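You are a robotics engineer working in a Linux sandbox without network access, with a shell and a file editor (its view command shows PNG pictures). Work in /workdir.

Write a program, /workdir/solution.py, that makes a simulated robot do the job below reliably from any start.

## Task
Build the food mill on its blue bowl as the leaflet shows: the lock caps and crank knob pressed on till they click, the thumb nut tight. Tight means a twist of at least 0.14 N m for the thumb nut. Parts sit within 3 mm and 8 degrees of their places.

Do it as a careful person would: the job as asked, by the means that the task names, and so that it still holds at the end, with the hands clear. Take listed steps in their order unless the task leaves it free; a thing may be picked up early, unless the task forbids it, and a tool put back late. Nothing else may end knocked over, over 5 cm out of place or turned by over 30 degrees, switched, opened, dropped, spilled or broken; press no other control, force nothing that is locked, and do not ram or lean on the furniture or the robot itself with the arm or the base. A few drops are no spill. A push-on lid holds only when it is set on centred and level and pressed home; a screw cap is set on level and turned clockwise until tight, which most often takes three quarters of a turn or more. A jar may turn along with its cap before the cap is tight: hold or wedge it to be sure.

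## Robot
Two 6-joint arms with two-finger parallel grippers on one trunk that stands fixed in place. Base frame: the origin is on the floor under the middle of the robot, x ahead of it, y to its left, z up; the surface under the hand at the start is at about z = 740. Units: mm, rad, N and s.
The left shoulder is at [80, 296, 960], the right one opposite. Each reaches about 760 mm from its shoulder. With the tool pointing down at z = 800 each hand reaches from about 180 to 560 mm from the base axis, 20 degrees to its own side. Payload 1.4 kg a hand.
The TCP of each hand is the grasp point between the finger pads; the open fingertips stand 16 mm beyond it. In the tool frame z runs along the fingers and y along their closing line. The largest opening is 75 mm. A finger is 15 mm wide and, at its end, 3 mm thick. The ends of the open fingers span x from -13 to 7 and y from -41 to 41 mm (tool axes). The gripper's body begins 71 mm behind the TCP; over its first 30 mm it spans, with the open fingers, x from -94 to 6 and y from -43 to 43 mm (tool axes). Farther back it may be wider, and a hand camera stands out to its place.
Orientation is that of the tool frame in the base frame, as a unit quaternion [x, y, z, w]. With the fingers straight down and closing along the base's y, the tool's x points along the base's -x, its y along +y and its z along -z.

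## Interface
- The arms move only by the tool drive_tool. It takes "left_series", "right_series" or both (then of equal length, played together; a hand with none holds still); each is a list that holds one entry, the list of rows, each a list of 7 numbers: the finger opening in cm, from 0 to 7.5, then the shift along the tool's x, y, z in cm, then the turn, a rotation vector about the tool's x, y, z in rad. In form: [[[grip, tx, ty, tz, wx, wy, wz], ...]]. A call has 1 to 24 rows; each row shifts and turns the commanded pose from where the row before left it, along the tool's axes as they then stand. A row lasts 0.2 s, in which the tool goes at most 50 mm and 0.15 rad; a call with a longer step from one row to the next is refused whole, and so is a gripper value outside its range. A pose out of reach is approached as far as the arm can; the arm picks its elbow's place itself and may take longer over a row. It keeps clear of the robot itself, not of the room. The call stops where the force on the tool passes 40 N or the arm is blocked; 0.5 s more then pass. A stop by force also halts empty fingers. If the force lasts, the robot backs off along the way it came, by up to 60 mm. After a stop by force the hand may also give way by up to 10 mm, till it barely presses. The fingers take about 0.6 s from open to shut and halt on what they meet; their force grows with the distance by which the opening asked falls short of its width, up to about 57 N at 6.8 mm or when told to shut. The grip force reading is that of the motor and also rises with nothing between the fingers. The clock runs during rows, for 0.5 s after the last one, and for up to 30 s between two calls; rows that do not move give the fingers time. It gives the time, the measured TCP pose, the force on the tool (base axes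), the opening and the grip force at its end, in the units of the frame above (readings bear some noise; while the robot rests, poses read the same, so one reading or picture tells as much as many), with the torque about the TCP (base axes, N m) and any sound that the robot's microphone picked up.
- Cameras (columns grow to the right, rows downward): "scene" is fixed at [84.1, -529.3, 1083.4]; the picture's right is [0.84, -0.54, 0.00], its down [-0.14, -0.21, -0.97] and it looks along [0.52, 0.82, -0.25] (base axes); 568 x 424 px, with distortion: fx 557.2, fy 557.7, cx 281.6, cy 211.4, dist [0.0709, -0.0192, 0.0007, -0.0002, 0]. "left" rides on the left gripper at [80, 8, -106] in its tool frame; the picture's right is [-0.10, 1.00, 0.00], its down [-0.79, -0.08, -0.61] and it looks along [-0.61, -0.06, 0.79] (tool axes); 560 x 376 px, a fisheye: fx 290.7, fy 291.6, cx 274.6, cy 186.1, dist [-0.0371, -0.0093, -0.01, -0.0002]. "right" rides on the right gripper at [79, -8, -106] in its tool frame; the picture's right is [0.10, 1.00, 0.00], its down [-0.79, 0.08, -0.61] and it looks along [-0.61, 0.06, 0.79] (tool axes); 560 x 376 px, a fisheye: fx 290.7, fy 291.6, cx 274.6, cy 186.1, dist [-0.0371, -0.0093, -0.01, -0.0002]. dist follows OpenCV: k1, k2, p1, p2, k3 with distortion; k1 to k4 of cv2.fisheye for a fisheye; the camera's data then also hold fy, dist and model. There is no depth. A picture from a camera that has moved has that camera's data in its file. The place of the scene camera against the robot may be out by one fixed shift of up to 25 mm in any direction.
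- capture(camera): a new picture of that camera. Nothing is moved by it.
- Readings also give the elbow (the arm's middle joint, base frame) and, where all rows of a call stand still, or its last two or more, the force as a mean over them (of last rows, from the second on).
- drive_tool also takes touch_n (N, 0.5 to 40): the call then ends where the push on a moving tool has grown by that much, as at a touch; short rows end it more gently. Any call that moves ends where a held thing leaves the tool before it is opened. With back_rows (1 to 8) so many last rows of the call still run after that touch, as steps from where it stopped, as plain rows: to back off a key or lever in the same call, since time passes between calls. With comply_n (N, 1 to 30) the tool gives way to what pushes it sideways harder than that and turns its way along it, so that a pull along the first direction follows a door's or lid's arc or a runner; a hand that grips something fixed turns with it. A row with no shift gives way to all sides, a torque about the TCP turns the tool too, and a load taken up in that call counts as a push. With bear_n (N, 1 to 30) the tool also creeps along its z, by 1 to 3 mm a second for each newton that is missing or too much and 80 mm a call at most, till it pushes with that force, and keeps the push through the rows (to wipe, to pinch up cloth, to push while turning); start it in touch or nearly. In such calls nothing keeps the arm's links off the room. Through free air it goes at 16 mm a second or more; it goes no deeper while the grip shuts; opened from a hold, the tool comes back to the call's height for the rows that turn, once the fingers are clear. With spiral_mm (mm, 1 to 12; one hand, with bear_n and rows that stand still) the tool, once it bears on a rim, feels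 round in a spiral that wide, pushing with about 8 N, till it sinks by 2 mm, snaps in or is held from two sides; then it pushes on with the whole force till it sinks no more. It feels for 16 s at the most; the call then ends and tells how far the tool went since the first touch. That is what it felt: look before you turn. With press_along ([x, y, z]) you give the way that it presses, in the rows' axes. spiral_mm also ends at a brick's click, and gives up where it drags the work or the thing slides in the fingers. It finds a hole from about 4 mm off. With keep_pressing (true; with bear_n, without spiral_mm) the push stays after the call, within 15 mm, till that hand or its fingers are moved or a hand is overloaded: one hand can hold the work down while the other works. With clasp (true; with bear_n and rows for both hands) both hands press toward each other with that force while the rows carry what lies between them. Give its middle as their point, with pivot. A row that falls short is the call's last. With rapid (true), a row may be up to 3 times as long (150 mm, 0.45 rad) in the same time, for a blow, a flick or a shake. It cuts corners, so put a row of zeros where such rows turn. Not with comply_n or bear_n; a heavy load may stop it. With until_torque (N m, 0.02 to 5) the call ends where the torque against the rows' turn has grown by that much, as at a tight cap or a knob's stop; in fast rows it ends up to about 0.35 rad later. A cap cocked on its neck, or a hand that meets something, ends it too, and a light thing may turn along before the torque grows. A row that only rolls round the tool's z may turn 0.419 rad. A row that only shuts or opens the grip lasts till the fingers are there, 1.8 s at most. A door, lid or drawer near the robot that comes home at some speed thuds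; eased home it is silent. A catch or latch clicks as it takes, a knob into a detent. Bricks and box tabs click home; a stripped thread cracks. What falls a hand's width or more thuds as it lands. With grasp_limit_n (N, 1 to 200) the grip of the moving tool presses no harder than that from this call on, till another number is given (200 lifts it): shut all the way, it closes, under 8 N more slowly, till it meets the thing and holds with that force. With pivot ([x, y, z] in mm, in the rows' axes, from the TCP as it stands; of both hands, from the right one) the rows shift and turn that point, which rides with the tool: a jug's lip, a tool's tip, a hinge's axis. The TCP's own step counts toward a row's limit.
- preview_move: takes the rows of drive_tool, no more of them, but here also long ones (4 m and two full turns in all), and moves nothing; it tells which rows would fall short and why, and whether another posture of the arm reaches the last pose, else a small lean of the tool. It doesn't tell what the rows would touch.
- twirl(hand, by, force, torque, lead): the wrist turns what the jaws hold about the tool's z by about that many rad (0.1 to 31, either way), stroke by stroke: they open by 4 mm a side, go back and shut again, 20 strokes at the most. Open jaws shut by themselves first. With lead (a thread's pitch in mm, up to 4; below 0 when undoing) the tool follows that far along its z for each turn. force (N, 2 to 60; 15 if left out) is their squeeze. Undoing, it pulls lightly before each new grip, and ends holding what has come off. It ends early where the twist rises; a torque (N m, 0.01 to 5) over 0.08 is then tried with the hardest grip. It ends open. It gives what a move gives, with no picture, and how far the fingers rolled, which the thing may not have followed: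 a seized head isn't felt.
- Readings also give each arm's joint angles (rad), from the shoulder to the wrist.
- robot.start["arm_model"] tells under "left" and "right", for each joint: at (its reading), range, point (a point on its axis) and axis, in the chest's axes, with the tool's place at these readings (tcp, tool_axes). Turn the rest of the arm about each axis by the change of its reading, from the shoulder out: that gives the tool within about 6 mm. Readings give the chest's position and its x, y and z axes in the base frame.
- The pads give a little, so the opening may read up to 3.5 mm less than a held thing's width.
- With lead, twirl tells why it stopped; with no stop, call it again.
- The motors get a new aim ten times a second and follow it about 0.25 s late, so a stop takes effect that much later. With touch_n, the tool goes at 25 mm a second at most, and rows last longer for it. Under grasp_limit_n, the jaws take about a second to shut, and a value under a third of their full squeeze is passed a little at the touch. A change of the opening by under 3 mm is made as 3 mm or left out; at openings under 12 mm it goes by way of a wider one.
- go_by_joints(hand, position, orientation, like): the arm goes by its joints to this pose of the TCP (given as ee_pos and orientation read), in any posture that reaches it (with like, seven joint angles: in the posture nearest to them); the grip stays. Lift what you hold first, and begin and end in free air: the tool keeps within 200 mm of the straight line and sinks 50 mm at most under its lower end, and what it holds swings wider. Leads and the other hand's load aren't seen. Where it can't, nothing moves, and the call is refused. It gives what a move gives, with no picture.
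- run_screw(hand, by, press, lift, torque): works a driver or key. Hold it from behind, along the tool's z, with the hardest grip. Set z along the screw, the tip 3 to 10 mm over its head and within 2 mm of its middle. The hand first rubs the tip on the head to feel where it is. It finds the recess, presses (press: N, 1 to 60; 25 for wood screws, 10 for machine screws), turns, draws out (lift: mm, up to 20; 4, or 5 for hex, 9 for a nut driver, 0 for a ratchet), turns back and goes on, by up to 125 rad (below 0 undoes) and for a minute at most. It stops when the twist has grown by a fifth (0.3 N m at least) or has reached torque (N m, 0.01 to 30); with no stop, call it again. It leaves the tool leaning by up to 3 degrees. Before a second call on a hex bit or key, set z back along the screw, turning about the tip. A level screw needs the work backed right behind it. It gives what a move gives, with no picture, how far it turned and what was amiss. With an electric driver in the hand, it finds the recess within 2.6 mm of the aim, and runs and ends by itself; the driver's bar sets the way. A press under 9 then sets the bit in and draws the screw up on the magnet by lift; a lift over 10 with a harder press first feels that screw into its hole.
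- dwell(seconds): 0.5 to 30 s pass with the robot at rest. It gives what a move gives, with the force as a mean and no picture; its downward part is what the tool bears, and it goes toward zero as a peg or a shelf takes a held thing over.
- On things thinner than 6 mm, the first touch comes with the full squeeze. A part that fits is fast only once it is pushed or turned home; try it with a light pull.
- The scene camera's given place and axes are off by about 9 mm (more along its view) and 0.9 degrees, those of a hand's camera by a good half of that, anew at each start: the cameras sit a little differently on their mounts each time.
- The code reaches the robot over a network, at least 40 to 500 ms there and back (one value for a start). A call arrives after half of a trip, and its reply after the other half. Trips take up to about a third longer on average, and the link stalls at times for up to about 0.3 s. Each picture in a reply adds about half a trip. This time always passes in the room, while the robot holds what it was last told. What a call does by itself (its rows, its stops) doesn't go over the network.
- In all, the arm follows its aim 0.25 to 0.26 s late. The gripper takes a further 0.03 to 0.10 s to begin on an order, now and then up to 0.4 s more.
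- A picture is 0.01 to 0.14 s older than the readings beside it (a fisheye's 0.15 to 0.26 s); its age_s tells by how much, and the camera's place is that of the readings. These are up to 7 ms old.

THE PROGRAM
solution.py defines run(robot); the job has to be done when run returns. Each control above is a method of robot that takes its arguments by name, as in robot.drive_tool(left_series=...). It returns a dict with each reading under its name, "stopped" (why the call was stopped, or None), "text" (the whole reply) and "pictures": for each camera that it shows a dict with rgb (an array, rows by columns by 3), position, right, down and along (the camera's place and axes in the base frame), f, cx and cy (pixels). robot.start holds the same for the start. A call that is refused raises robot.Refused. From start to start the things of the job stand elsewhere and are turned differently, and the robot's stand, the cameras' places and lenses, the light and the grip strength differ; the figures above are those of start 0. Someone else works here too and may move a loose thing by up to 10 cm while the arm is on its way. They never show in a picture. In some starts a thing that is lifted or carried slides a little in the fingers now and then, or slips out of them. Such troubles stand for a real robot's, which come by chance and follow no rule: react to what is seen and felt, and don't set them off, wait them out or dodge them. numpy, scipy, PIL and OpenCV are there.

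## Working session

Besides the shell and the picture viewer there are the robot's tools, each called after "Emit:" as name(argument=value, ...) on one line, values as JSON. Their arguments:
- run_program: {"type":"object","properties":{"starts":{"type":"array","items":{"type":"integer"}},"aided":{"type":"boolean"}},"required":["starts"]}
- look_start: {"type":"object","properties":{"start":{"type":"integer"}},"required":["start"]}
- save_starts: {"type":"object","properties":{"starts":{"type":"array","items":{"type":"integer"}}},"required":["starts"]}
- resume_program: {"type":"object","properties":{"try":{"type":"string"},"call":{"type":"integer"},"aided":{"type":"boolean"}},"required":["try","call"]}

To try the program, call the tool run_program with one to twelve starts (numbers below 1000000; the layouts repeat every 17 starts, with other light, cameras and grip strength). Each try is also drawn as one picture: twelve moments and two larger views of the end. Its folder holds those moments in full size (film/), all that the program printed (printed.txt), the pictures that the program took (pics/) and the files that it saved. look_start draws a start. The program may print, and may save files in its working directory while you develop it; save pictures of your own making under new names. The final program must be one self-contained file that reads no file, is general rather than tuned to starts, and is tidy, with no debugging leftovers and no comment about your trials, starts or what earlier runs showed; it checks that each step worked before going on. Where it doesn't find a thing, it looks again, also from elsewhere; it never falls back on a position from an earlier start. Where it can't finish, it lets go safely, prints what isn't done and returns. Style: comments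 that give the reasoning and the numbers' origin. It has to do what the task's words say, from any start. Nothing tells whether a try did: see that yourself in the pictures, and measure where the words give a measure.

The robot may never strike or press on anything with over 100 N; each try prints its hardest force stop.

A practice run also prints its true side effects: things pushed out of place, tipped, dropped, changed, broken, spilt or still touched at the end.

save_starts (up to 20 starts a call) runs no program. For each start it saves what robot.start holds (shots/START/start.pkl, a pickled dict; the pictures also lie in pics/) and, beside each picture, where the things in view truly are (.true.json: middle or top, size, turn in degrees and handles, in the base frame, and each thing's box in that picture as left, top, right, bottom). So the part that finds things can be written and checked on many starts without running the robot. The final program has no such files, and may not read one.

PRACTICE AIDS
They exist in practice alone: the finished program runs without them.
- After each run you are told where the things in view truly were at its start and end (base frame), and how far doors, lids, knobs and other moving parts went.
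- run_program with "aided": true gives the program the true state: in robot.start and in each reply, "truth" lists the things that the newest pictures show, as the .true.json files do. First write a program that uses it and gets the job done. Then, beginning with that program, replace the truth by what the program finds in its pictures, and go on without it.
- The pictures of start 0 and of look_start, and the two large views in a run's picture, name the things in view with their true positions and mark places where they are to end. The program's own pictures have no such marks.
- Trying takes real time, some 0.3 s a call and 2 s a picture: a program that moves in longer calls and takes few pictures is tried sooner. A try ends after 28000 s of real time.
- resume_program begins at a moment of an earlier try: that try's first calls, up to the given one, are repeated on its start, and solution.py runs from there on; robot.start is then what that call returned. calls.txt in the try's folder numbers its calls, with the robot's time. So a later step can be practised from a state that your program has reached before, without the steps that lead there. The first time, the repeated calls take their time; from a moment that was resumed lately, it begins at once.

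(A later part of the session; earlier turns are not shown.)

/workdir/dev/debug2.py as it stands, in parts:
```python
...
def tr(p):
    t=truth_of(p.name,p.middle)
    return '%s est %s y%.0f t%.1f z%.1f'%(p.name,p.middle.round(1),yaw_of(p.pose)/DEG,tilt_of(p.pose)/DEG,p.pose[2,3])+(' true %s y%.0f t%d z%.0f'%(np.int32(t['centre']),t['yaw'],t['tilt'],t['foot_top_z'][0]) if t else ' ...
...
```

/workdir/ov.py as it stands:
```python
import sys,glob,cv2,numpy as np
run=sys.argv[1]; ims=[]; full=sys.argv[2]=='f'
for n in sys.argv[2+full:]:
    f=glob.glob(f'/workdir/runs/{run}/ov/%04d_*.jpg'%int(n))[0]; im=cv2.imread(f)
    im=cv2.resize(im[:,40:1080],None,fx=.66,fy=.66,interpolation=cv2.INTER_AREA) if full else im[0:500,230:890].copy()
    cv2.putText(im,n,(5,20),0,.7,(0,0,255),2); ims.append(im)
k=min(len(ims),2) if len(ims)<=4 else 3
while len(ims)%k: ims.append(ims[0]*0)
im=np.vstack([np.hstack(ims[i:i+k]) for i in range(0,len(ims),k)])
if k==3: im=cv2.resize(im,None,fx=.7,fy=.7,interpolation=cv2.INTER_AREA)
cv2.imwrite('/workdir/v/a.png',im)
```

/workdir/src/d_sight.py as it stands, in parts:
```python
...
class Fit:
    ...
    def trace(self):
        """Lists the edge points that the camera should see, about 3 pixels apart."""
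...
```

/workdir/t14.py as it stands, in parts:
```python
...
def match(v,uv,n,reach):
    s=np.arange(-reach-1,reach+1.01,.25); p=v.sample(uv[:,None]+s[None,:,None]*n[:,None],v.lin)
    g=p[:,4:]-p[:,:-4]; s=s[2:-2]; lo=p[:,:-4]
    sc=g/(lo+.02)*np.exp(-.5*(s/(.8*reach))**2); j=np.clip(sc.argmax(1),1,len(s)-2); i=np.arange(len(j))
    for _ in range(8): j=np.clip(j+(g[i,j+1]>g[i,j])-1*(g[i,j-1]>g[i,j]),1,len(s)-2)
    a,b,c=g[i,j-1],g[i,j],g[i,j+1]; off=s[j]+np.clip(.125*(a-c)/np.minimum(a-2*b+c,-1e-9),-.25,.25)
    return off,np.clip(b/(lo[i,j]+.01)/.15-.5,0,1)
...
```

Emit:
run_program(starts=[34,35,36,37,38,39,40,41,42,43,44,45], aided=true)

```text
start 34: the program ran to its end; ended at 382 s after 289 calls; force stops 0; side effects: none; picture: runs/028_start34/film.png
truly, at the start (base frame, mm): mill bowl middle [525.0, 252.0, 771.0], turned -91.0 degrees; mill hopper middle [553.0, 457.0, 786.0], turned -79.0 degrees; sieve disc middle [614.0, -77.0, 754.0], turned -123.0 degrees; mill rotor middle [570.0, 109.0, 790.0], turned -51.0 degrees; rotor spring middle [348.0, 418.0, 750.0], turned 7.0 degrees; spring collar middle [342.0, 238.0, 745.0], turned -31.0 degrees; mill bridge middle [449.0, -15.0, 745.0], turned 49.0 degrees; mill crank middle [382.0, 536.0, 753.0], turned 162.0 degrees; lock cap middle [413.0, 93.0, 748.0], turned 126.0 degrees; lock cap middle [384.0, 294.0, 748.0], turned 119.0 degrees; thumb nut middle [409.0, 190.0, 751.0], turned 179.0 degrees; crank knob middle [300.0, 105.0, 751.0], turned -149.0 degrees; red tin lid middle [324.0, -165.0, 746.0], turned -91.0 degrees; annatto tin middle [409.0, -166.0, 764.0], turned -91.0 degrees; orange tin lid middle [322.0, -245.0, 746.0], turned -91.0 degrees; thyme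 tin middle [407.0, -246.0, 764.0], turned -91.0 degrees
truly, at the end (base frame, mm): mill bowl middle [525.0, 252.0, 771.0], turned -91.0 degrees; mill hopper middle [524.0, 252.0, 830.0], turned -170.0 degrees; sieve disc middle [524.0, 252.0, 801.0], turned -49.0 degrees; mill rotor middle [570.0, 109.0, 790.0], turned -51.0 degrees; rotor spring middle [348.0, 418.0, 750.0], turned 7.0 degrees; spring collar middle [342.0, 238.0, 745.0], turned -31.0 degrees; mill bridge middle [449.0, -15.0, 745.0], turned 49.0 degrees; mill crank middle [382.0, 536.0, 753.0], turned 162.0 degrees; lock cap middle [413.0, 93.0, 748.0], turned 126.0 degrees; lock cap middle [384.0, 294.0, 748.0], turned 119.0 degrees; thumb nut middle [409.0, 190.0, 751.0], turned 179.0 degrees; crank knob middle [300.0, 105.0, 751.0], turned -149.0 degrees; chili tin middle [406.0, -326.0, 764.0], turned -91.0 degrees; green tin lid middle [321.0, -325.0, 746.0], turned -91.0 degrees; thyme tin middle [407.0, -246.0, 764.0], turned -91.0 degrees; orange tin lid middle [322.0, -245.0, 746.0], turned -91.0 degrees
disc: the disc sits 3.2 mm and 2 degrees off
disc: the disc is not where it was seen
disc: the disc is not where it was seen
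disc: the disc is not where it was seen
FAILED Setback('the disc is not where it was seen')

start 35: the program ran to its end; ended at 1411 s after 1142 calls; force stops 0; side effects: none; picture: runs/028_start35/film.png
truly, at the start (base frame, mm): mill bowl middle [517.0, 151.0, 771.0], turned -95.0 degrees; mill hopper middle [565.0, 402.0, 786.0], turned 151.0 degrees; sieve disc middle [661.0, -114.0, 754.0], turned 120.0 degrees; mill rotor middle [565.0, -28.0, 790.0], turned -34.0 degrees; rotor spring middle [371.0, 309.0, 750.0], turned 60.0 degrees; spring collar middle [420.0, 287.0, 745.0], turned -24.0 degrees; mill bridge middle [427.0, -141.0, 745.0], turned 49.0 degrees; mill crank middle [360.0, 448.0, 753.0], turned -118.0 degrees; lock cap middle [476.0, 21.0, 748.0], turned 60.0 degrees; lock cap middle [336.0, 255.0, 748.0], turned 20.0 degrees; thumb nut middle [386.0, -106.0, 751.0], turned -135.0 degrees; crank knob middle [358.0, 53.0, 751.0], turned 75.0 degrees; red tin lid middle [359.0, -271.0, 746.0], turned -91.0 degrees; annatto tin middle [444.0, -272.0, 764.0], turned -91.0 degrees; orange tin lid middle [358.0, -351.0, 746.0], turned -91.0 degrees; thyme tin middle [443.0, -352.0, 764.0], turned -91.0 degrees
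truly, at the end (base frame, mm): mill bowl middle [517.0, 150.0, 771.0], turned -95.0 degrees; mill hopper middle [518.0, 150.0, 830.0], turned 151.0 degrees; mill rotor middle [518.0, 149.0, 840.0], turned -14.0 degrees; rotor spring middle [518.0, 149.0, 834.0], turned 47.0 degrees; spring collar middle [517.0, 149.0, 849.0], turned -38.0 degrees; mill bridge middle [517.0, 150.0, 860.0], turned -29.0 degrees; mill crank middle [360.0, 448.0, 753.0], turned -118.0 degrees; lock cap middle [581.0, 114.0, 873.0], turned 61.0 degrees; lock cap middle [454.0, 185.0, 873.0], turned 26.0 degrees; thumb nut middle [386.0, -106.0, 751.0], turned -135.0 degrees; crank knob middle [358.0, 53.0, 751.0], turned 75.0 degrees; orange tin lid middle [358.0, -351.0, 746.0], turned -91.0 degrees; red tin lid middle [359.0, -271.0, 746.0], turned -91.0 degrees; thyme tin middle [443.0, -352.0, 764.0], turned -91.0 degrees; annatto tin middle [444.0, -272.0, 764.0], turned -91.0 degrees; green tin lid middle [356.0, -431.0, 746.0], turned -91.0 degrees
disc: the disc can't be made out in the fingers
crank: the crank is nowhere to be seen
crank: there is no way to hold the crank
crank: there is no way to hold the crank
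crank: there is no way to hold the crank
FAILED Setback('there is no way to hold the crank')

start 36: the program ran to its end; ended at 408 s after 350 calls; force stops 0; side effects: none; picture: runs/028_start36/film.png
truly, at the start (base frame, mm): mill bowl middle [560.0, 146.0, 771.0], turned -91.0 degrees; mill hopper middle [589.0, 351.0, 786.0], turned -79.0 degrees; sieve disc middle [653.0, -117.0, 754.0], turned -83.0 degrees; mill rotor middle [598.0, 11.0, 790.0], turned -51.0 degrees; rotor spring middle [368.0, 372.0, 750.0], turned -2.0 degrees; spring collar middle [459.0, 418.0, 745.0], turned -98.0 degrees; mill bridge middle [492.0, -75.0, 745.0], turned -120.0 degrees; mill crank middle [473.0, 244.0, 753.0], turned 38.0 degrees; lock cap middle [326.0, -90.0, 748.0], turned -162.0 degrees; lock cap middle [584.0, -70.0, 748.0], turned -166.0 degrees; thumb nut middle [526.0, -172.0, 751.0], turned -27.0 degrees; crank knob middle [404.0, 297.0, 751.0], turned 10.0 degrees; red tin lid middle [359.0, -271.0, 746.0], turned -91.0 degrees; annatto tin middle [444.0, -272.0, 764.0], turned -91.0 degrees; orange tin lid middle [358.0, -351.0, 746.0], turned -91.0 degrees; thyme tin middle [443.0, -352.0, 764.0], turned -91.0 degrees
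truly, at the end (base frame, mm): mill bowl middle [560.0, 146.0, 771.0], turned -91.0 degrees; mill hopper middle [559.0, 147.0, 830.0], turned -30.0 degrees; sieve disc middle [559.0, 146.0, 801.0], turned -41.0 degrees; mill rotor middle [598.0, 11.0, 790.0], turned -51.0 degrees; rotor spring middle [368.0, 372.0, 750.0], turned -2.0 degrees; spring collar middle [459.0, 418.0, 745.0], turned -98.0 degrees; mill bridge middle [492.0, -75.0, 745.0], turned -120.0 degrees; mill crank middle [473.0, 244.0, 753.0], turned 38.0 degrees; lock cap middle [326.0, -90.0, 748.0], turned -162.0 degrees; lock cap middle [584.0, -70.0, 748.0], turned -166.0 degrees; thumb nut middle [526.0, -172.0, 751.0], turned -27.0 degrees; crank knob middle [404.0, 297.0, 751.0], turned 10.0 degrees; red tin lid middle [359.0, -271.0, 746.0], turned -91.0 degrees; orange tin lid middle [358.0, -351.0, 746.0], turned -91.0 degrees; leaflet middle [809.0, 142.0, 873.0], turned -91.0 degrees; annatto tin middle [444.0, -272.0, 764.0], turned -91.0 degrees
disc: the left arm was stopped: stopped in row 6 (left hand): the held thing left the tool; the commanded pose is now the measured one
disc: the disc sits 3.3 mm and 2 degrees off
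disc: the disc is not where it was seen
disc: the disc is not where it was seen
FAILED Setback('the disc is not where it was seen')

start 37: the program ran to its end; ended at 948 s after 882 calls; force stops 0; side effects: none; picture: runs/028_start37/film.png
truly, at the start (base frame, mm): mill bowl middle [527.0, 228.0, 771.0], turned 48.0 degrees; mill hopper middle [628.0, 386.0, 786.0], turned -13.0 degrees; sieve disc middle [715.0, -166.0, 754.0], turned -44.0 degrees; mill rotor middle [639.0, -33.0, 790.0], turned -86.0 degrees; rotor spring middle [440.0, 148.0, 750.0], turned 22.0 degrees; spring collar middle [395.0, 298.0, 745.0], turned -112.0 degrees; mill bridge middle [444.0, -101.0, 745.0], turned 52.0 degrees; mill crank middle [435.0, 378.0, 753.0], turned 120.0 degrees; lock cap middle [442.0, -175.0, 748.0], turned -172.0 degrees; lock cap middle [425.0, 200.0, 748.0], turned -131.0 degrees; thumb nut middle [456.0, 59.0, 751.0], turned -114.0 degrees; crank knob middle [536.0, -6.0, 751.0], turned -46.0 degrees; red tin lid middle [430.0, -271.0, 746.0], turned -91.0 degrees; annatto tin middle [515.0, -272.0, 764.0], turned -91.0 degrees; orange tin lid middle [428.0, -351.0, 746.0], turned -91.0 degrees; thyme tin middle [513.0, -352.0, 764.0], turned -91.0 degrees
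truly, at the end (base frame, mm): mill bowl middle [528.0, 228.0, 771.0], turned 49.0 degrees; mill hopper middle [527.0, 228.0, 830.0], turned -25.0 degrees; sieve disc middle [526.0, 228.0, 801.0], turned 13.0 degrees; mill rotor middle [526.0, 227.0, 840.0], turned -55.0 degrees; rotor spring middle [527.0, 228.0, 834.0], turned 60.0 degrees; spring collar middle [527.0, 227.0, 849.0], turned -164.0 degrees; mill bridge middle [444.0, -101.0, 745.0], turned 52.0 degrees; mill crank middle [435.0, 378.0, 753.0], turned 120.0 degrees; lock cap middle [442.0, -175.0, 748.0], turned -172.0 degrees; lock cap middle [425.0, 200.0, 748.0], turned -131.0 degrees; thumb nut middle [456.0, 59.0, 751.0], turned -114.0 degrees; crank knob middle [536.0, -6.0, 751.0], turned -46.0 degrees; red tin lid middle [430.0, -271.0, 746.0], turned -91.0 degrees; annatto tin middle [515.0, -272.0, 764.0], turned -91.0 degrees; orange tin lid middle [428.0, -351.0, 746.0], turned -91.0 degrees; thyme tin middle [513.0, -352.0, 764.0], turned -91.0 degrees
disc: the disc is not where it was seen
disc: the disc can't be made out in the fingers
disc: the disc can't be made out in the fingers
rotor: the rotor is nowhere to be seen
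bridge: there is no way to hold the bridge
bridge: there is no way to hold the bridge
bridge: there is no way to hold the bridge
bridge: there is no way to hold the bridge
FAILED Setback('there is no way to hold the bridge')

start 38: the program ran to its end; ended at 497 s after 546 calls; force stops 0; side effects: none; picture: runs/028_start38/film.png
truly, at the start (base frame, mm): mill bowl middle [561.0, 208.0, 771.0], turned -68.0 degrees; mill hopper middle [624.0, 386.0, 786.0], turned -79.0 degrees; sieve disc middle [636.0, -104.0, 754.0], turned 42.0 degrees; mill rotor middle [495.0, -54.0, 790.0], turned -135.0 degrees; rotor spring middle [502.0, 317.0, 750.0], turned 2.0 degrees; spring collar middle [494.0, 79.0, 745.0], turned -9.0 degrees; mill bridge middle [404.0, -101.0, 745.0], turned 137.0 degrees; mill crank middle [410.0, 323.0, 753.0], turned -44.0 degrees; lock cap middle [415.0, 51.0, 748.0], turned -160.0 degrees; lock cap middle [558.0, -2.0, 748.0], turned -54.0 degrees; thumb nut middle [465.0, 137.0, 751.0], turned -6.0 degrees; crank knob middle [512.0, 28.0, 751.0], turned 144.0 degrees; red tin lid middle [394.0, -235.0, 746.0], turned -91.0 degrees; annatto tin middle [479.0, -237.0, 764.0], turned -91.0 degrees; orange tin lid middle [393.0, -315.0, 746.0], turned -91.0 degrees; thyme tin middle [478.0, -317.0, 764.0], turned -91.0 degrees
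truly, at the end (base frame, mm): mill bowl middle [561.0, 209.0, 771.0], turned -67.0 degrees; mill hopper middle [562.0, 210.0, 830.0], turned -22.0 degrees; sieve disc middle [562.0, 211.0, 801.0], turned 100.0 degrees; mill rotor middle [495.0, -54.0, 790.0], turned -135.0 degrees; rotor spring middle [502.0, 317.0, 750.0], turned 2.0 degrees; spring collar middle [494.0, 79.0, 745.0], turned -9.0 degrees; mill bridge middle [404.0, -101.0, 745.0], turned 137.0 degrees; mill crank middle [410.0, 323.0, 753.0], turned -44.0 degrees; lock cap middle [415.0, 51.0, 748.0], turned -160.0 degrees; lock cap middle [558.0, -2.0, 748.0], turned -54.0 degrees; thumb nut middle [465.0, 137.0, 751.0], turned -6.0 degrees; crank knob middle [512.0, 28.0, 751.0], turned 144.0 degrees; red tin lid middle [394.0, -235.0, 746.0], turned -91.0 degrees; annatto tin middle [479.0, -237.0, 764.0], turned -91.0 degrees; orange tin lid middle [393.0, -315.0, 746.0], turned -91.0 degrees; thyme tin middle [478.0, -317.0, 764.0], turned -91.0 degrees
disc: the disc sits 2.5 mm and 2 degrees off
disc: the disc is nowhere to be seen
disc: the disc is nowhere to be seen
disc: the disc is nowhere to be seen
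FAILED Setback('the disc is nowhere to be seen')

start 39: the program ran to its end; ended at 1489 s after 1557 calls; force stops 0; side effects: none; picture: runs/028_start39/film.png
truly, at the start (base frame, mm): mill bowl middle [539.0, 165.0, 771.0], turned -91.0 degrees; mill hopper middle [480.0, 399.0, 786.0], turned -154.0 degrees; sieve disc middle [656.0, -142.0, 754.0], turned 159.0 degrees; mill rotor middle [609.0, 1.0, 790.0], turned -47.0 degrees; rotor spring middle [398.0, 203.0, 750.0], turned 82.0 degrees; spring collar middle [324.0, 353.0, 745.0], turned 41.0 degrees; mill bridge middle [451.0, -49.0, 745.0], turned -106.0 degrees; mill crank middle [350.0, 283.0, 753.0], turned 42.0 degrees; lock cap middle [364.0, 111.0, 748.0], turned -169.0 degrees; lock cap middle [348.0, -31.0, 748.0], turned -107.0 degrees; thumb nut middle [357.0, -118.0, 751.0], turned -101.0 degrees; crank knob middle [334.0, 78.0, 751.0], turned 106.0 degrees; red tin lid middle [359.0, -271.0, 746.0], turned -91.0 degrees; annatto tin middle [444.0, -272.0, 764.0], turned -91.0 degrees; orange tin lid middle [358.0, -351.0, 746.0], turned -91.0 degrees; thyme tin middle [443.0, -352.0, 764.0], turned -91.0 degrees
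truly, at the end (base frame, mm): mill bowl middle [540.0, 165.0, 771.0], turned -92.0 degrees; mill hopper middle [540.0, 166.0, 830.0], turned 160.0 degrees; sieve disc middle [540.0, 167.0, 801.0], turned -148.0 degrees; mill rotor middle [540.0, 167.0, 840.0], turned 40.0 degrees; rotor spring middle [540.0, 167.0, 834.0], turned 178.0 degrees; spring collar middle [540.0, 167.0, 849.0], turned 94.0 degrees; mill bridge middle [540.0, 167.0, 860.0], turned -20.0 degrees; mill crank middle [538.0, 191.0, 881.0], turned 94.0 degrees; lock cap middle [471.0, 192.0, 873.0], turned 171.0 degrees; lock cap middle [608.0, 141.0, 873.0], turned -81.0 degrees; thumb nut middle [540.0, 167.0, 890.0], turned 23.0 degrees; crank knob middle [333.0, 86.0, 751.0], turned -167.0 degrees; red tin lid middle [359.0, -271.0, 746.0], turned -91.0 degrees; orange tin lid middle [358.0, -351.0, 746.0], turned -91.0 degrees; annatto tin middle [444.0, -272.0, 764.0], turned -91.0 degrees; thyme tin middle [443.0, -352.0, 764.0], turned -91.0 degrees
collar: the collar is not where it was seen
crank: the left arm was stopped: stopped in row 4 (left hand): the held thing left the tool; the commanded pose is now the measured one
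crank: the left arm was stopped: stopped in row 4 (left hand): the held thing left the tool; the commanded pose is now the measured one
knob: no clear way for the left arm
knob: no clear way for the left arm
knob: no clear way for the left arm
knob: no clear way for the left arm
FAILED Setback('no clear way for the left arm')

start 40: the program ran to its end; ended at 1023 s after 1195 calls; force stops 0; side effects: none; picture: runs/028_start40/film.png
truly, at the start (base frame, mm): mill bowl middle [533.0, 149.0, 771.0], turned -98.0 degrees; mill hopper middle [609.0, 393.0, 786.0], turned 26.0 degrees; sieve disc middle [615.0, -153.0, 754.0], turned 49.0 degrees; mill rotor middle [632.0, -22.0, 790.0], turned -49.0 degrees; rotor spring middle [451.0, 306.0, 750.0], turned 145.0 degrees; spring collar middle [372.0, 106.0, 745.0], turned -70.0 degrees; mill bridge middle [461.0, -33.0, 745.0], turned -93.0 degrees; mill crank middle [381.0, 242.0, 753.0], turned 179.0 degrees; lock cap middle [486.0, -138.0, 748.0], turned 135.0 degrees; lock cap middle [516.0, -162.0, 748.0], turned -57.0 degrees; thumb nut middle [490.0, -200.0, 751.0], turned -153.0 degrees; crank knob middle [372.0, 38.0, 751.0], turned -60.0 degrees; red tin lid middle [359.0, -271.0, 746.0], turned -91.0 degrees; annatto tin middle [444.0, -272.0, 764.0], turned -91.0 degrees; orange tin lid middle [358.0, -351.0, 746.0], turned -91.0 degrees; thyme tin middle [443.0, -352.0, 764.0], turned -91.0 degrees
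truly, at the end (base frame, mm): mill bowl middle [535.0, 149.0, 771.0], turned -98.0 degrees; mill hopper middle [534.0, 149.0, 830.0], turned -6.0 degrees; sieve disc middle [533.0, 150.0, 801.0], turned 82.0 degrees; mill rotor middle [533.0, 150.0, 840.0], turned -52.0 degrees; rotor spring middle [513.0, 172.0, 802.0], turned 111.0 degrees; spring collar middle [372.0, 106.0, 745.0], turned -70.0 degrees; mill bridge middle [461.0, -33.0, 745.0], turned -93.0 degrees; mill crank middle [381.0, 242.0, 753.0], turned 179.0 degrees; lock cap middle [486.0, -138.0, 748.0], turned 135.0 degrees; lock cap middle [516.0, -162.0, 748.0], turned -57.0 degrees; thumb nut middle [490.0, -200.0, 751.0], turned -153.0 degrees; crank knob middle [372.0, 38.0, 751.0], turned -60.0 degrees; annatto tin middle [444.0, -272.0, 764.0], turned -91.0 degrees; red tin lid middle [359.0, -271.0, 746.0], turned -91.0 degrees; thyme tin middle [443.0, -352.0, 764.0], turned -91.0 degrees; orange tin lid middle [358.0, -351.0, 746.0], turned -91.0 degrees
rotor: the rotor catches 28 mm over its seat
spring: the spring sits 5.0 mm and 1 degrees off
spring: the spring catches 46 mm over its seat
spring: the spring is nowhere to be seen
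spring: the spring is nowhere to be seen
FAILED Setback('the spring is nowhere to be seen')

start 41: the program ran to its end; ended at 2256 s after 2161 calls; force stops 1, the hardest at 40 N; side effects: none; picture: runs/028_start41/film.png
truly, at the start (base frame, mm): mill bowl middle [488.0, 225.0, 771.0], turned -104.0 degrees; mill hopper middle [546.0, 453.0, 786.0], turned 45.0 degrees; sieve disc middle [574.0, -86.0, 754.0], turned 67.0 degrees; mill rotor middle [528.0, 81.0, 790.0], turned -51.0 degrees; rotor spring middle [313.0, 345.0, 750.0], turned -172.0 degrees; spring collar middle [399.0, 399.0, 745.0], turned -108.0 degrees; mill bridge middle [410.0, 3.0, 745.0], turned -101.0 degrees; mill crank middle [420.0, 349.0, 753.0], turned 55.0 degrees; lock cap middle [477.0, -100.0, 748.0], turned 41.0 degrees; lock cap middle [262.0, 109.0, 748.0], turned 75.0 degrees; thumb nut middle [345.0, 111.0, 751.0], turned 18.0 degrees; crank knob middle [390.0, 483.0, 751.0], turned -162.0 degrees; red tin lid middle [288.0, -200.0, 746.0], turned -91.0 degrees; annatto tin middle [373.0, -201.0, 764.0], turned -91.0 degrees; orange tin lid middle [287.0, -280.0, 746.0], turned -91.0 degrees; thyme tin middle [372.0, -281.0, 764.0], turned -91.0 degrees
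truly, at the end (base frame, mm): mill bowl middle [488.0, 225.0, 771.0], turned -107.0 degrees; mill hopper middle [488.0, 226.0, 830.0], turned 1.0 degrees; mill rotor middle [488.0, 227.0, 840.0], turned -37.0 degrees; rotor spring middle [488.0, 226.0, 834.0], turned 168.0 degrees; spring collar middle [487.0, 227.0, 849.0], turned -130.0 degrees; mill bridge middle [488.0, 226.0, 860.0], turned 1.0 degrees; mill crank middle [510.0, 233.0, 881.0], turned 16.0 degrees; lock cap middle [561.0, 227.0, 873.0], turned 69.0 degrees; lock cap middle [415.0, 225.0, 873.0], turned 110.0 degrees; thumb nut middle [488.0, 227.0, 890.0], turned 62.0 degrees; crank knob middle [534.0, 240.0, 890.0], turned 132.0 degrees; leaflet middle [738.0, 213.0, 873.0], turned -91.0 degrees
disc: the disc can't be made out in the fingers
disc: the disc can't be made out in the fingers
disc: the disc can't be made out in the fingers
cap: the left arm was stopped: out of reach
cap: the left arm was stopped: out of reach
cap: the left arm was stopped: out of reach
knob: the knob catches 20 mm over its seat
knob: the knob catches 20 mm over its seat

start 42: the program ran to its end; ended at 573 s after 676 calls; force stops 0; side effects: none; picture: runs/028_start42/film.png
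truly, at the start (base frame, mm): mill bowl middle [514.0, 116.0, 771.0], turned -92.0 degrees; mill hopper middle [561.0, 349.0, 786.0], turned -138.0 degrees; sieve disc middle [570.0, -169.0, 754.0], turned 142.0 degrees; mill rotor middle [564.0, -33.0, 790.0], turned -40.0 degrees; rotor spring middle [423.0, -223.0, 750.0], turned 115.0 degrees; spring collar middle [301.0, -192.0, 745.0], turned 59.0 degrees; mill bridge middle [399.0, -77.0, 745.0], turned 37.0 degrees; mill crank middle [345.0, 335.0, 753.0], turned -126.0 degrees; lock cap middle [474.0, 242.0, 748.0], turned -11.0 degrees; lock cap middle [305.0, 142.0, 748.0], turned -88.0 degrees; thumb nut middle [343.0, 16.0, 751.0], turned 59.0 degrees; crank knob middle [387.0, 216.0, 751.0], turned -70.0 degrees; red tin lid middle [324.0, -306.0, 746.0], turned -91.0 degrees; annatto tin middle [409.0, -307.0, 764.0], turned -91.0 degrees; orange tin lid middle [322.0, -386.0, 746.0], turned -91.0 degrees; thyme tin middle [407.0, -387.0, 764.0], turned -91.0 degrees
truly, at the end (base frame, mm): mill bowl middle [514.0, 116.0, 771.0], turned -92.0 degrees; mill hopper middle [515.0, 116.0, 830.0], turned 170.0 degrees; sieve disc middle [515.0, 115.0, 801.0], turned -164.0 degrees; mill rotor middle [515.0, 115.0, 840.0], turned -40.0 degrees; rotor spring middle [515.0, 115.0, 834.0], turned 154.0 degrees; spring collar middle [301.0, -192.0, 745.0], turned 59.0 degrees; mill bridge middle [399.0, -77.0, 745.0], turned 37.0 degrees; mill crank middle [345.0, 335.0, 753.0], turned -126.0 degrees; lock cap middle [474.0, 242.0, 748.0], turned -11.0 degrees; lock cap middle [305.0, 142.0, 748.0], turned -88.0 degrees; thumb nut middle [343.0, 16.0, 751.0], turned 59.0 degrees; crank knob middle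 [387.0, 216.0, 751.0], turned -70.0 degrees; annatto tin middle [409.0, -307.0, 764.0], turned -91.0 degrees; red tin lid middle [324.0, -306.0, 746.0], turned -91.0 degrees; thyme tin middle [407.0, -387.0, 764.0], turned -91.0 degrees; orange tin lid middle [322.0, -386.0, 746.0], turned -91.0 degrees
disc: the disc can't be made out in the fingers
spring: the spring sits 3.2 mm and 2 degrees off
collar: no clear way for the left arm
collar: no clear way for the left arm
collar: no clear way for the left arm
collar: no clear way for the left arm
FAILED Setback('no clear way for the left arm')

start 43: the program ran to its end; ended at 739 s after 834 calls; force stops 0; side effects: none; picture: runs/028_start43/film.png
truly, at the start (base frame, mm): mill bowl middle [490.0, 76.0, 771.0], turned -91.0 degrees; mill hopper middle [518.0, 280.0, 786.0], turned -79.0 degrees; sieve disc middle [587.0, -210.0, 754.0], turned 17.0 degrees; mill rotor middle [350.0, -18.0, 790.0], turned 109.0 degrees; rotor spring middle [518.0, -112.0, 750.0], turned 147.0 degrees; spring collar middle [265.0, 171.0, 745.0], turned 112.0 degrees; mill bridge middle [334.0, -214.0, 745.0], turned 8.0 degrees; mill crank middle [355.0, 346.0, 753.0], turned -139.0 degrees; lock cap middle [338.0, 244.0, 748.0], turned 1.0 degrees; lock cap middle [394.0, -130.0, 748.0], turned -56.0 degrees; thumb nut middle [239.0, -22.0, 751.0], turned 36.0 degrees; crank knob middle [296.0, 93.0, 751.0], turned -89.0 degrees; annatto tin middle [373.0, -343.0, 764.0], turned -91.0 degrees; red tin lid middle [288.0, -341.0, 746.0], turned -91.0 degrees; thyme tin middle [372.0, -423.0, 764.0], turned -91.0 degrees; orange tin lid middle [287.0, -421.0, 746.0], turned -91.0 degrees
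truly, at the end (base frame, mm): mill bowl middle [490.0, 75.0, 771.0], turned -91.0 degrees; mill hopper middle [491.0, 75.0, 830.0], turned -48.0 degrees; sieve disc middle [492.0, 74.0, 801.0], turned 66.0 degrees; mill rotor middle [492.0, 74.0, 840.0], turned 128.0 degrees; rotor spring middle [473.0, 94.0, 800.0], turned -120.0 degrees; spring collar middle [265.0, 171.0, 745.0], turned 112.0 degrees; mill bridge middle [334.0, -214.0, 745.0], turned 8.0 degrees; mill crank middle [355.0, 346.0, 753.0], turned -139.0 degrees; lock cap middle [338.0, 244.0, 748.0], turned 1.0 degrees; lock cap middle [394.0, -130.0, 748.0], turned -56.0 degrees; thumb nut middle [239.0, -22.0, 751.0], turned 36.0 degrees; crank knob middle [296.0, 93.0, 751.0], turned -89.0 degrees; annatto tin middle [373.0, -343.0, 764.0], turned -91.0 degrees; red tin lid middle [288.0, -341.0, 746.0], turned -91.0 degrees; thyme tin middle [372.0, -423.0, 764.0], turned -91.0 degrees; orange tin lid middle [287.0, -421.0, 746.0], turned -91.0 degrees
disc: the disc sits 3.3 mm and 2 degrees off
disc: the disc sits 3.2 mm and 2 degrees off
spring: the spring sits 2.7 mm and 0 degrees off
spring: the spring catches 45 mm over its seat
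spring: the spring is not where it was seen
spring: the spring is not where it was seen
FAILED Setback('the spring is not where it was seen')

start 44: the program ran to its end; ended at 683 s after 756 calls; force stops 0; side effects: mill spring is still touched; picture: runs/028_start44/film.png
truly, at the start (base frame, mm): mill bowl middle [464.0, 70.0, 771.0], turned -103.0 degrees; mill hopper middle [518.0, 302.0, 786.0], turned -120.0 degrees; sieve disc middle [607.0, -200.0, 754.0], turned -70.0 degrees; mill rotor middle [528.0, -111.0, 790.0], turned -60.0 degrees; rotor spring middle [421.0, -125.0, 750.0], turned -20.0 degrees; spring collar middle [285.0, 304.0, 745.0], turned 160.0 degrees; mill bridge middle [356.0, -190.0, 745.0], turned -28.0 degrees; mill crank middle [343.0, 289.0, 753.0], turned -139.0 degrees; lock cap middle [302.0, 202.0, 748.0], turned 140.0 degrees; lock cap middle [308.0, 29.0, 748.0], turned 40.0 degrees; thumb nut middle [267.0, 1.0, 751.0], turned -179.0 degrees; crank knob middle [358.0, 225.0, 751.0], turned 55.0 degrees; annatto tin middle [373.0, -343.0, 764.0], turned -91.0 degrees; red tin lid middle [288.0, -341.0, 746.0], turned -91.0 degrees; thyme tin middle [372.0, -423.0, 764.0], turned -91.0 degrees; orange tin lid middle [287.0, -421.0, 746.0], turned -91.0 degrees
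truly, at the end (base frame, mm): mill bowl middle [464.0, 70.0, 771.0], turned -103.0 degrees; mill hopper middle [465.0, 70.0, 830.0], turned 164.0 degrees; sieve disc middle [466.0, 70.0, 801.0], turned -2.0 degrees; mill rotor middle [467.0, 70.0, 840.0], turned -59.0 degrees; rotor spring middle [467.0, 70.0, 834.0], turned -16.0 degrees; spring collar middle [285.0, 304.0, 745.0], turned 160.0 degrees; mill bridge middle [356.0, -190.0, 745.0], turned -28.0 degrees; mill crank middle [343.0, 289.0, 753.0], turned -139.0 degrees; lock cap middle [302.0, 202.0, 748.0], turned 140.0 degrees; lock cap middle [308.0, 29.0, 748.0], turned 40.0 degrees; thumb nut middle [267.0, 1.0, 751.0], turned -179.0 degrees; crank knob middle [358.0, 225.0, 751.0], turned 55.0 degrees; annatto tin middle [373.0, -343.0, 764.0], turned -91.0 degrees; red tin lid middle [288.0, -341.0, 746.0], turned -91.0 degrees; thyme tin middle [372.0, -423.0, 764.0], turned -91.0 degrees; orange tin lid middle [287.0, -421.0, 746.0], turned -91.0 degrees
spring: the spring sits 2.7 mm and 1 degrees off
spring: the spring catches 51 mm over its seat
FAILED Setback("a pose is out of the left arm's reach")

start 45: the program ran to its end; ended at 1836 s after 1655 calls; force stops 0; side effects: none; picture: runs/028_start45/film.png
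truly, at the start (base frame, mm): mill bowl middle [538.0, 150.0, 771.0], turned -89.0 degrees; mill hopper middle [586.0, 352.0, 786.0], turned -72.0 degrees; sieve disc middle [640.0, -144.0, 754.0], turned -39.0 degrees; mill rotor middle [603.0, 0.0, 790.0], turned -54.0 degrees; rotor spring middle [453.0, 257.0, 750.0], turned -30.0 degrees; spring collar middle [327.0, 281.0, 745.0], turned -25.0 degrees; mill bridge middle [474.0, -70.0, 745.0], turned 26.0 degrees; mill crank middle [415.0, 304.0, 753.0], turned 59.0 degrees; lock cap middle [389.0, 241.0, 748.0], turned -160.0 degrees; lock cap middle [322.0, 121.0, 748.0], turned -25.0 degrees; thumb nut middle [397.0, 115.0, 751.0], turned 94.0 degrees; crank knob middle [337.0, 66.0, 751.0], turned -65.0 degrees; red tin lid middle [359.0, -271.0, 746.0], turned -91.0 degrees; annatto tin middle [444.0, -272.0, 764.0], turned -91.0 degrees; orange tin lid middle [358.0, -351.0, 746.0], turned -91.0 degrees; thyme tin middle [443.0, -352.0, 764.0], turned -91.0 degrees
truly, at the end (base frame, mm): mill bowl middle [540.0, 150.0, 771.0], turned -87.0 degrees; mill hopper middle [541.0, 150.0, 830.0], turned -30.0 degrees; mill rotor middle [541.0, 151.0, 840.0], turned 144.0 degrees; rotor spring middle [541.0, 151.0, 834.0], turned 114.0 degrees; spring collar middle [541.0, 151.0, 849.0], turned 154.0 degrees; mill bridge middle [541.0, 151.0, 860.0], turned -30.0 degrees; mill crank middle [522.0, 167.0, 881.0], turned 140.0 degrees; lock cap middle [477.0, 186.0, 873.0], turned -159.0 degrees; lock cap middle [604.0, 114.0, 873.0], turned -8.0 degrees; thumb nut middle [541.0, 151.0, 890.0], turned -34.0 degrees; crank knob middle [381.0, 68.0, 751.0], turned -123.0 degrees; red tin lid middle [359.0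, -271.0, 746.0], turned -91.0 degrees; orange tin lid middle [358.0, -351.0, 746.0], turned -91.0 degrees; annatto tin middle [444.0, -272.0, 764.0], turned -91.0 degrees; thyme tin middle [443.0, -352.0, 764.0], turned -91.0 degrees; green tin lid middle [356.0, -431.0, 746.0], turned -91.0 degrees
knob: the knob does not click
knob: the knob does not click
knob: the knob does not click
knob: the knob does not click
FAILED Setback('the knob does not click')
```

```bash
cd /workdir; cat > tr.py <<'EOF'
import sys,re
# tr.py RUN part [max lines] : the trace of one part
run,part=sys.argv[1:3]; n=int(sys.argv[3]) if len(sys.argv)>3 else 60; on=False; out=[]
for l in open(f'/workdir/runs/{run}/trace.txt'):
    m=re.match(r'\[\d+\] == (\w+)',l)
    if m: on=m.group(1)==part
    if on and 'CHECKPOINT' not in l: out.append(l.rstrip()[:190])
a=int(sys.argv[4]) if len(sys.argv)>4 else 0
print('\n'.join(out[a:a+n]))
EOF
python tr.py 028_start34 disc 48
```

```text
[99] == disc
[103]   look r rot:0.87 bri:0.91 dis:0.85
[103]  pick right pitch 30 disc est [615.3 -78.3 753.9] y-2 t0.4 z739.6 true [614 -77 754] y-123 t0 z740
[105]   look r rot:0.85 dis:0.77
[108]   look r rot:0.88 dis:0.74
[115]   look r rot:0.85 dis:0.79
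[115]  picked right open 10.6 slid [-3.2 -0.9  1.1  0.3 -1.  -0. ]
[117]   look r rot:0.92 bri:0.86 dis:0.88
[119]   hover miss [ 0.8 -0.2  0.9] F [-0.17 -0.02  0.87]
[121]  lower disc -> 2.0 at [ 0.8 -0.3  0.7] F [-1.13 -1.09  5.3 ]
[126]   look r rot:0.89 bri:0.85 dis:0.76
[127]  pick left pitch 22 disc est [362.1  21.2 754.3] y30 t0.1 z740.0 true [361  22 754] y-89 t0 z740
[130]   SURPRISE l disc
[130]   look l rot:0.79 bri:0.93 dis:0.73
[133]   look l rot:0.80 bri:0.94 dis:0.76
[138]   look l rot:0.79 bri:0.89 dis:0.77
[138]  picked left open 10.6 slid [-0.7  1.4 -0.6 -0.4 -0.1 -0.1]
[140]   look l bow:0.30! rot:0.83 hop:0.68 dis:0.56
[142]   look r bow:0.75 rot:0.88 hop:0.84 dis:0.85
[144]   look l bow:0.56 rot:0.88 hop:0.65 dis:0.86
[146]   look r bow:0.62 rot:0.86 hop:0.80 dis:0.00!
[146]   seen at [ 0.5 -1.1 19.4] tilt 0.8 play 0.09
[148]   hover miss [-0.1 -0.2  0.1] F [-1.31 -0.18  0.15]
[149]   SURPRISE l bowl
[149]   look l bow:0.69 rot:0.83 hop:0.58 dis:0.81
[151]   look r bow:0.69 rot:0.86 hop:0.80 dis:0.00!
[151]   seen at [ 0.1 -1.  16.1] tilt 0.2 play 0.22
[153]   hover miss [-0.  -0.2 -0.4] F [-0.85 -0.29 -0.03]
[155]   look l bow:0.54! rot:0.87 hop:0.58 dis:0.80
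[158]   look r bow:0.70 rot:0.87 hop:0.77 dis:0.00!
[158]   seen at [ 0.3 -0.5 15.8] tilt 0.0 play 0.24
[164]   hover miss [-0.1 -0.6 -0.1] F [ 2.7   0.39 -0.9 ]
[166]   look l bow:0.51! rot:0.85 hop:0.60 dis:0.73
[168]   look r bow:0.66 rot:0.82 hop:0.79 dis:0.00!
[168]   seen at [-0.1 -1.3 15.8] tilt 0.2 play -0.12
[172]   hover miss [-0.2  0.2 -0.1] F [ 1.35 -0.47 -1.31]
[177]  lower disc -> 0.7 at [-0.3  0.6 -0.8] F [0.25 0.36 3.52]
[182]   look l bow:0.46! rot:0.90 hop:0.71 dis:0.78
[184]   look r bow:0.86 rot:0.86 hop:0.85 dis:0.00!
[184] WITHDRAW left None
[187] WITHDRAW right None
[190] == disc
[194]   look l hop:0.69 bri:0.95 bow:0.56 rot:0.85 nut:0.00! cap:0.00! dis:0.80
[194]  pick left pitch 24 disc est [521.4 254.3 803.4] y70 t1.6 z789.1 true [524 252 801] y-49 t0 z787
[196]   look l bow:0.52! hop:0.66 rot:0.87 dis:0.77
[198]   look l bow:0.58 hop:0.58 rot:0.83 dis:0.00!
[198] WITHDRAW left None
[201] WITHDRAW right None
```

```bash
cd /workdir; python ov.py 028_start34 140 142 155 182 184 198
```

```text
(no output)
```

View /workdir/v/a.png

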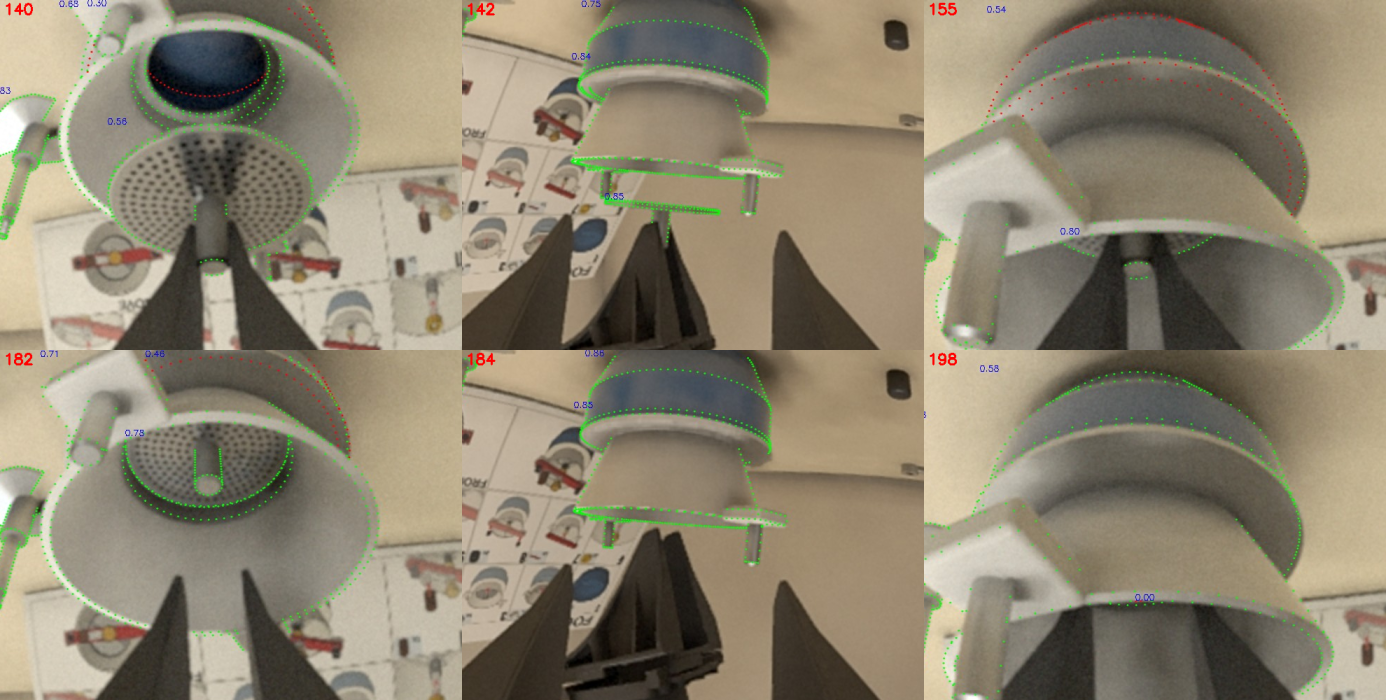

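```bash
cd /workdir; for s in 35 37 39 41 45 40 42 43 44; do echo "#### $s"; python tr.py 028_start$s spring 400 | grep -E "seen at|lower|left|WITHDRAW left|picked l" | cut -c1-150 | head -14; done
```

```text
#### 35
[352]  pick left pitch 22 spring est [373.3 310.9 750.1] y1 t0.0 z740.1 true [371 309 750] y60 t0 z740
[361]  picked left open 14.6 slid [-0.7 -0.   0.7 -0.2  1.2  0. ]
[370]   seen at [-3.2  1.3 99.7] tilt 0.5 play 0.05
[379]   seen at [ -0.3   0.  101.7] tilt 0.2 play 0.13
[388]  lower spring -> 46.2 at [ 0.1  0.6 43.4] F [-0.36  0.26  9.74]
[392]   seen at [ 2.  -0.2 80.5] tilt 0.9 play -0.09
[401]   seen at [-0.8  0.8 81.8] tilt 0.1 play 0.14
[411]   seen at [-1.1  0.7 81.5] tilt 0.1 play 0.14
[419]   seen at [-0.4 -0.  83.5] tilt 0.3 play -0.10
[421]  lower spring -> 46.1 at [-0.9 -0.  44.2] F [ 1.12 -0.64  5.55]
[424]   seen at [-1.3 -0.1 78.4] tilt 0.2 play -0.15
[431]   seen at [ 0.5  0.4 83.1] tilt 0.8 play 0.16
[434]  lower spring -> 44.9 at [ 2.  -0.1 43.5] F [-3.52  0.77  3.96]
[437]   seen at [ 1.7 -0.2 80.6] tilt 0.2 play 0.16
#### 37
[499]  pick left pitch 22 spring est [435.3 149.  750.1] y-0 t0.0 z740.1 true [436 149 750] y24 t0 z740
[508]  picked left open 14.3 slid [-0.1 -0.2 -0.3  0.9  1.7 -0. ]
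[517]   seen at [ -4.3  -1.4 100.8] tilt 0.5 play 0.19
[526]   seen at [ -0.3  -0.3 102.1] tilt 1.0 play 0.15
[535]   seen at [  0.1  -0.1 102.4] tilt 0.2 play -0.14
[559]  lower spring -> 0.8 at [-0.2  0.8 -1. ] F [-1.21  0.78  5.72]
[565]  left spring est [525.2 227.1 834.9] y35 t0.3 z824.9 true [526 228 834] y60 t0 z824 | hopper est [525.9 227.3 830.3] y155 t0.1 z784.4 true [527 
#### 39
[239]  pick left pitch 30 spring est [396.7 201.1 750.2] y-2 t0.0 z740.2 true [398 203 750] y82 t0 z740
[252]  picked left open 14.4 slid [ 0.3 -0.2 -0.   0.1  0.8 -0. ]
[262]   seen at [ -4.   -0.3 105.1] tilt 1.9 play 0.21
[271]   seen at [  0.4   0.4 102.7] tilt 0.7 play -0.08
[280]   seen at [ -0.5   0.2 102.2] tilt 0.8 play -0.10
[290]   seen at [  1.2  -0.8 102.6] tilt 0.5 play -0.05
[305]  lower spring -> 45.1 at [ 1.3 -0.1 43. ] F [-0.79  0.6   7.31]
[310]   seen at [ 1.6 -1.4 81. ] tilt 0.1 play -0.13
[318]   seen at [ 1.5  0.5 83.9] tilt 0.5 play -0.14
[325]   seen at [ 0.4 -0.2 82.8] tilt 0.8 play 0.19
[342]  lower spring -> 1.0 at [ 1.1  0.1 -1. ] F [-1.45  0.35  6.29]
[348]  left spring est [539.4 163.4 834.1] y-1 t0.1 z824.1 true [540 167 834] y88 t0 z824 | hopper est [538.3 162.3 830.4] y-17 t0.1 z784.4 true [538 
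#### 41
[321]  pick left pitch 22 spring est [312.9 341.7 750.4] y-1 t0.0 z740.4 true [313 345 750] y-172 t0 z740
[331]  picked left open 14.3 slid [ 0.5 -0.1 -0.7 -0.9  0.3 -0. ]
[339]   seen at [ -2.5   0.3 100.8] tilt 0.3 play 0.18
[347]   seen at [ -0.2   0.2 100.8] tilt 0.4 play 0.17
[356]  lower spring -> 45.5 at [-0.  -0.6 42.8] F [-1.51  0.94  9.46]
[360]   seen at [ 0.5 -0.6 76.3] tilt 2.5 play -0.10
[364]   seen at [-0.7 -0.6 83.5] tilt 1.7 play -0.07
[374]   seen at [ 0.6  0.8 82.4] tilt 0.4 play -0.11
[382]   seen at [-0.2 -0.  83.4] tilt 0.4 play 0.18
[399]  lower spring -> 0.7 at [ 0.1 -0.2 -0.8] F [-0.59  0.17  5.07]
[406]  left spring est [486.3 219.7 834.5] y-26 t0.1 z824.5 true [487 224 834] y163 t0 z824 | hopper est [488.1 220.9 830.3] y4 t0.2 z784.3 true [488 
#### 45
[277]  pick left pitch 22 spring est [454.5 258.1 749.7] y-0 t0.0 z739.7 true [453 257 750] y-30 t0 z740
[287]  picked left open 14.6 slid [ 0.2 -0.1  1.  -0.8 -0.2  0. ]
[298]   seen at [ -5.2   1.7 100.1] tilt 1.0 play -0.10
[308]   seen at [  0.2   0.6 100.8] tilt 0.3 play -0.06
[315]   seen at [  0.3  -0.2 102.3] tilt 0.3 play -0.13
[324]   seen at [  0.6  -0.  102.6] tilt 0.7 play -0.11
[352]  lower spring -> 1.9 at [-0.  -0.2 -1.6] F [-1.72  0.94 10.89]
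[358]  left spring est [541.  149.7 834. ] y-48 t0.2 z824.0 true [539 150 834] y-78 t0 z824 | hopper est [539.5 150.8 830.3] y146 t0.2 z784.3 true [53
#### 40
[494]  pick left pitch 22 spring est [450.5 310.3 749.8] y-1 t0.1 z739.8 true [451 306 750] y145 t0 z740
[503]  picked left open 14.4 slid [ 0.3 -0.2  0.4 -0.4  0.8 -0. ]
[513]   seen at [ -2.8   0.4 106.3] tilt 0.7 play -0.14
[522]   seen at [ -0.2   0.9 100.5] tilt 0.9 play 0.06
[530]   seen at [ -0.4   0.8 101.9] tilt 0.7 play -0.22
[539]   seen at [  0.2   1.1 103. ] tilt 1.2 play -0.19
[554]  lower spring -> 44.8 at [-0.2  0.8 42.9] F [ 0.97 -0.14  5.86]
[558]   seen at [ 1.   0.8 80.1] tilt 0.4 play -0.13
[567]   seen at [ 1.  -0.7 82.4] tilt 1.5 play 0.04
[575]   seen at [-0.1  1.  82. ] tilt 0.5 play -0.24
[585]   seen at [-0.3  0.8 80.7] tilt 0.7 play 0.04
[591]  lower spring -> 45.6 at [-1.   0.4 42.4] F [-0.06  0.05 10.96]
[596]   seen at [ 0.6  0.5 79.9] tilt 0.6 play -0.15
[602]   seen at [ 1.7  0.1 82.6] tilt 0.6 play -0.13
#### 42
[303]  pick left pitch 38 spring est [ 420.7 -225.8  750.1] y-4 t0.0 z740.1 true [ 423 -223  750] y115 t0 z740
[314]  picked left open 14.1 slid [-1.2  1.4 -0.8  0.4 -0.2 -0.1]
[322]   seen at [  0.8  -0.2 106.8] tilt 0.3 play -0.21
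[328]   seen at [  0.9  -0.4 102.2] tilt 0.8 play 0.09
[336]   seen at [ -0.5   1.3 100.7] tilt 2.2 play -0.22
[345]   seen at [  0.5   0.7 102.2] tilt 1.0 play -0.22
[375]  lower spring -> -0.2 at [ 1.1 -0.8 -1.9] F [-3.82  1.99  5.43]
[381] WITHDRAW left None
[390]  pick left pitch 23 spring est [512.2 113.7 833.9] y35 t1.5 z823.9 true [516 116 834] y153 t0 z824
[404]  picked left open 14.4 slid [-0.8  1.3  5.  -0.4 -0.5  0. ]
[414]   seen at [-7.9  6.3 97.8] tilt 4.2 play -0.03
[424]   seen at [  3.    1.8 102.6] tilt 0.2 play 0.24
[432]   seen at [ -1.6  -1.4 101.8] tilt 0.4 play 0.29
[440]   seen at [ -2.6  -0.2 100.6] tilt 0.7 play -0.07
#### 43
[377]  pick left pitch 30 spring est [ 517.4 -115.3  750. ] y1 t0.0 z740.0 true [ 518 -112  750] y147 t0 z740
[391]  picked left open 14.6 slid [ 1.8 -2.2  3.6  0.1  0.5 -0.1]
[401]   seen at [ -0.4  -1.8 109.4] tilt 0.3 play 0.04
[409]   seen at [  0.5   0.1 101.6] tilt 0.6 play 0.10
[433]  lower spring -> -1.1 at [ 0.1 -0.1 -2.3] F [-2.45  1.55  3.2 ]
[439] WITHDRAW left None
[448]  pick left pitch 22 spring est [485.5  75.1 834.1] y12 t0.2 z824.1 true [490  76 834] y156 t0 z824
[458]  picked left open 14.6 slid [ 1.7 -2.1  2.6 -2.6 -2.6 -0.1]
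[467]   seen at [ -0.2  -1.  105.4] tilt 1.1 play 0.13
[477]   seen at [  0.2   0.5 101.6] tilt 1.3 play -0.19
[486]   seen at [ -0.8   1.3 101.6] tilt 0.4 play 0.11
[495]   seen at [  0.1   0.5 102.3] tilt 3.3 play 0.12
[511]  lower spring -> 46.0 at [ 0.5 -0.6 42.5] F [-0.53  0.64 11.9 ]
[515]   seen at [ 1.2 -0.6 79. ] tilt 0.5 play -0.15
#### 44
[251]  pick left pitch 22 spring est [ 418.8 -123.1  750.3] y-1 t0.0 z740.3 true [ 421 -125  750] y-20 t0 z740
[268]  picked left open 14.7 slid [ 2.7 -2.6  6.1  0.4  0.4  0. ]
[279]   seen at [  0.6   0.8 104.6] tilt 0.8 play -0.25
[284]   seen at [  0.8  -0.3 101.9] tilt 0.2 play -0.29
[294]   seen at [  1.   -0.2 102.5] tilt 0.5 play -0.04
[304]   seen at [  0.5   1.2 102.1] tilt 0.5 play -0.18
[319]  lower spring -> 45.0 at [ 0.5  0.1 42.7] F [-0.59  0.32  8.  ]
[323]   seen at [ 1.7 -0.3 78.5] tilt 1.5 play -0.05
[333]   seen at [ 0.9 -0.2 83.2] tilt 1.0 play -0.02
[341]   seen at [ 0.1  0.1 82.6] tilt 0.7 play -0.09
[343]  lower spring -> 46.5 at [-1.9  0.7 43.7] F [0.13 0.73 9.47]
[348]   seen at [ 0.5 -0.1 79.5] tilt 1.2 play -0.06
[359]   seen at [ 0.4  0.8 83.4] tilt 1.4 play 0.13
[369]   seen at [ 1.8 -0.3 85.5] tilt 0.4 play -0.19
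```

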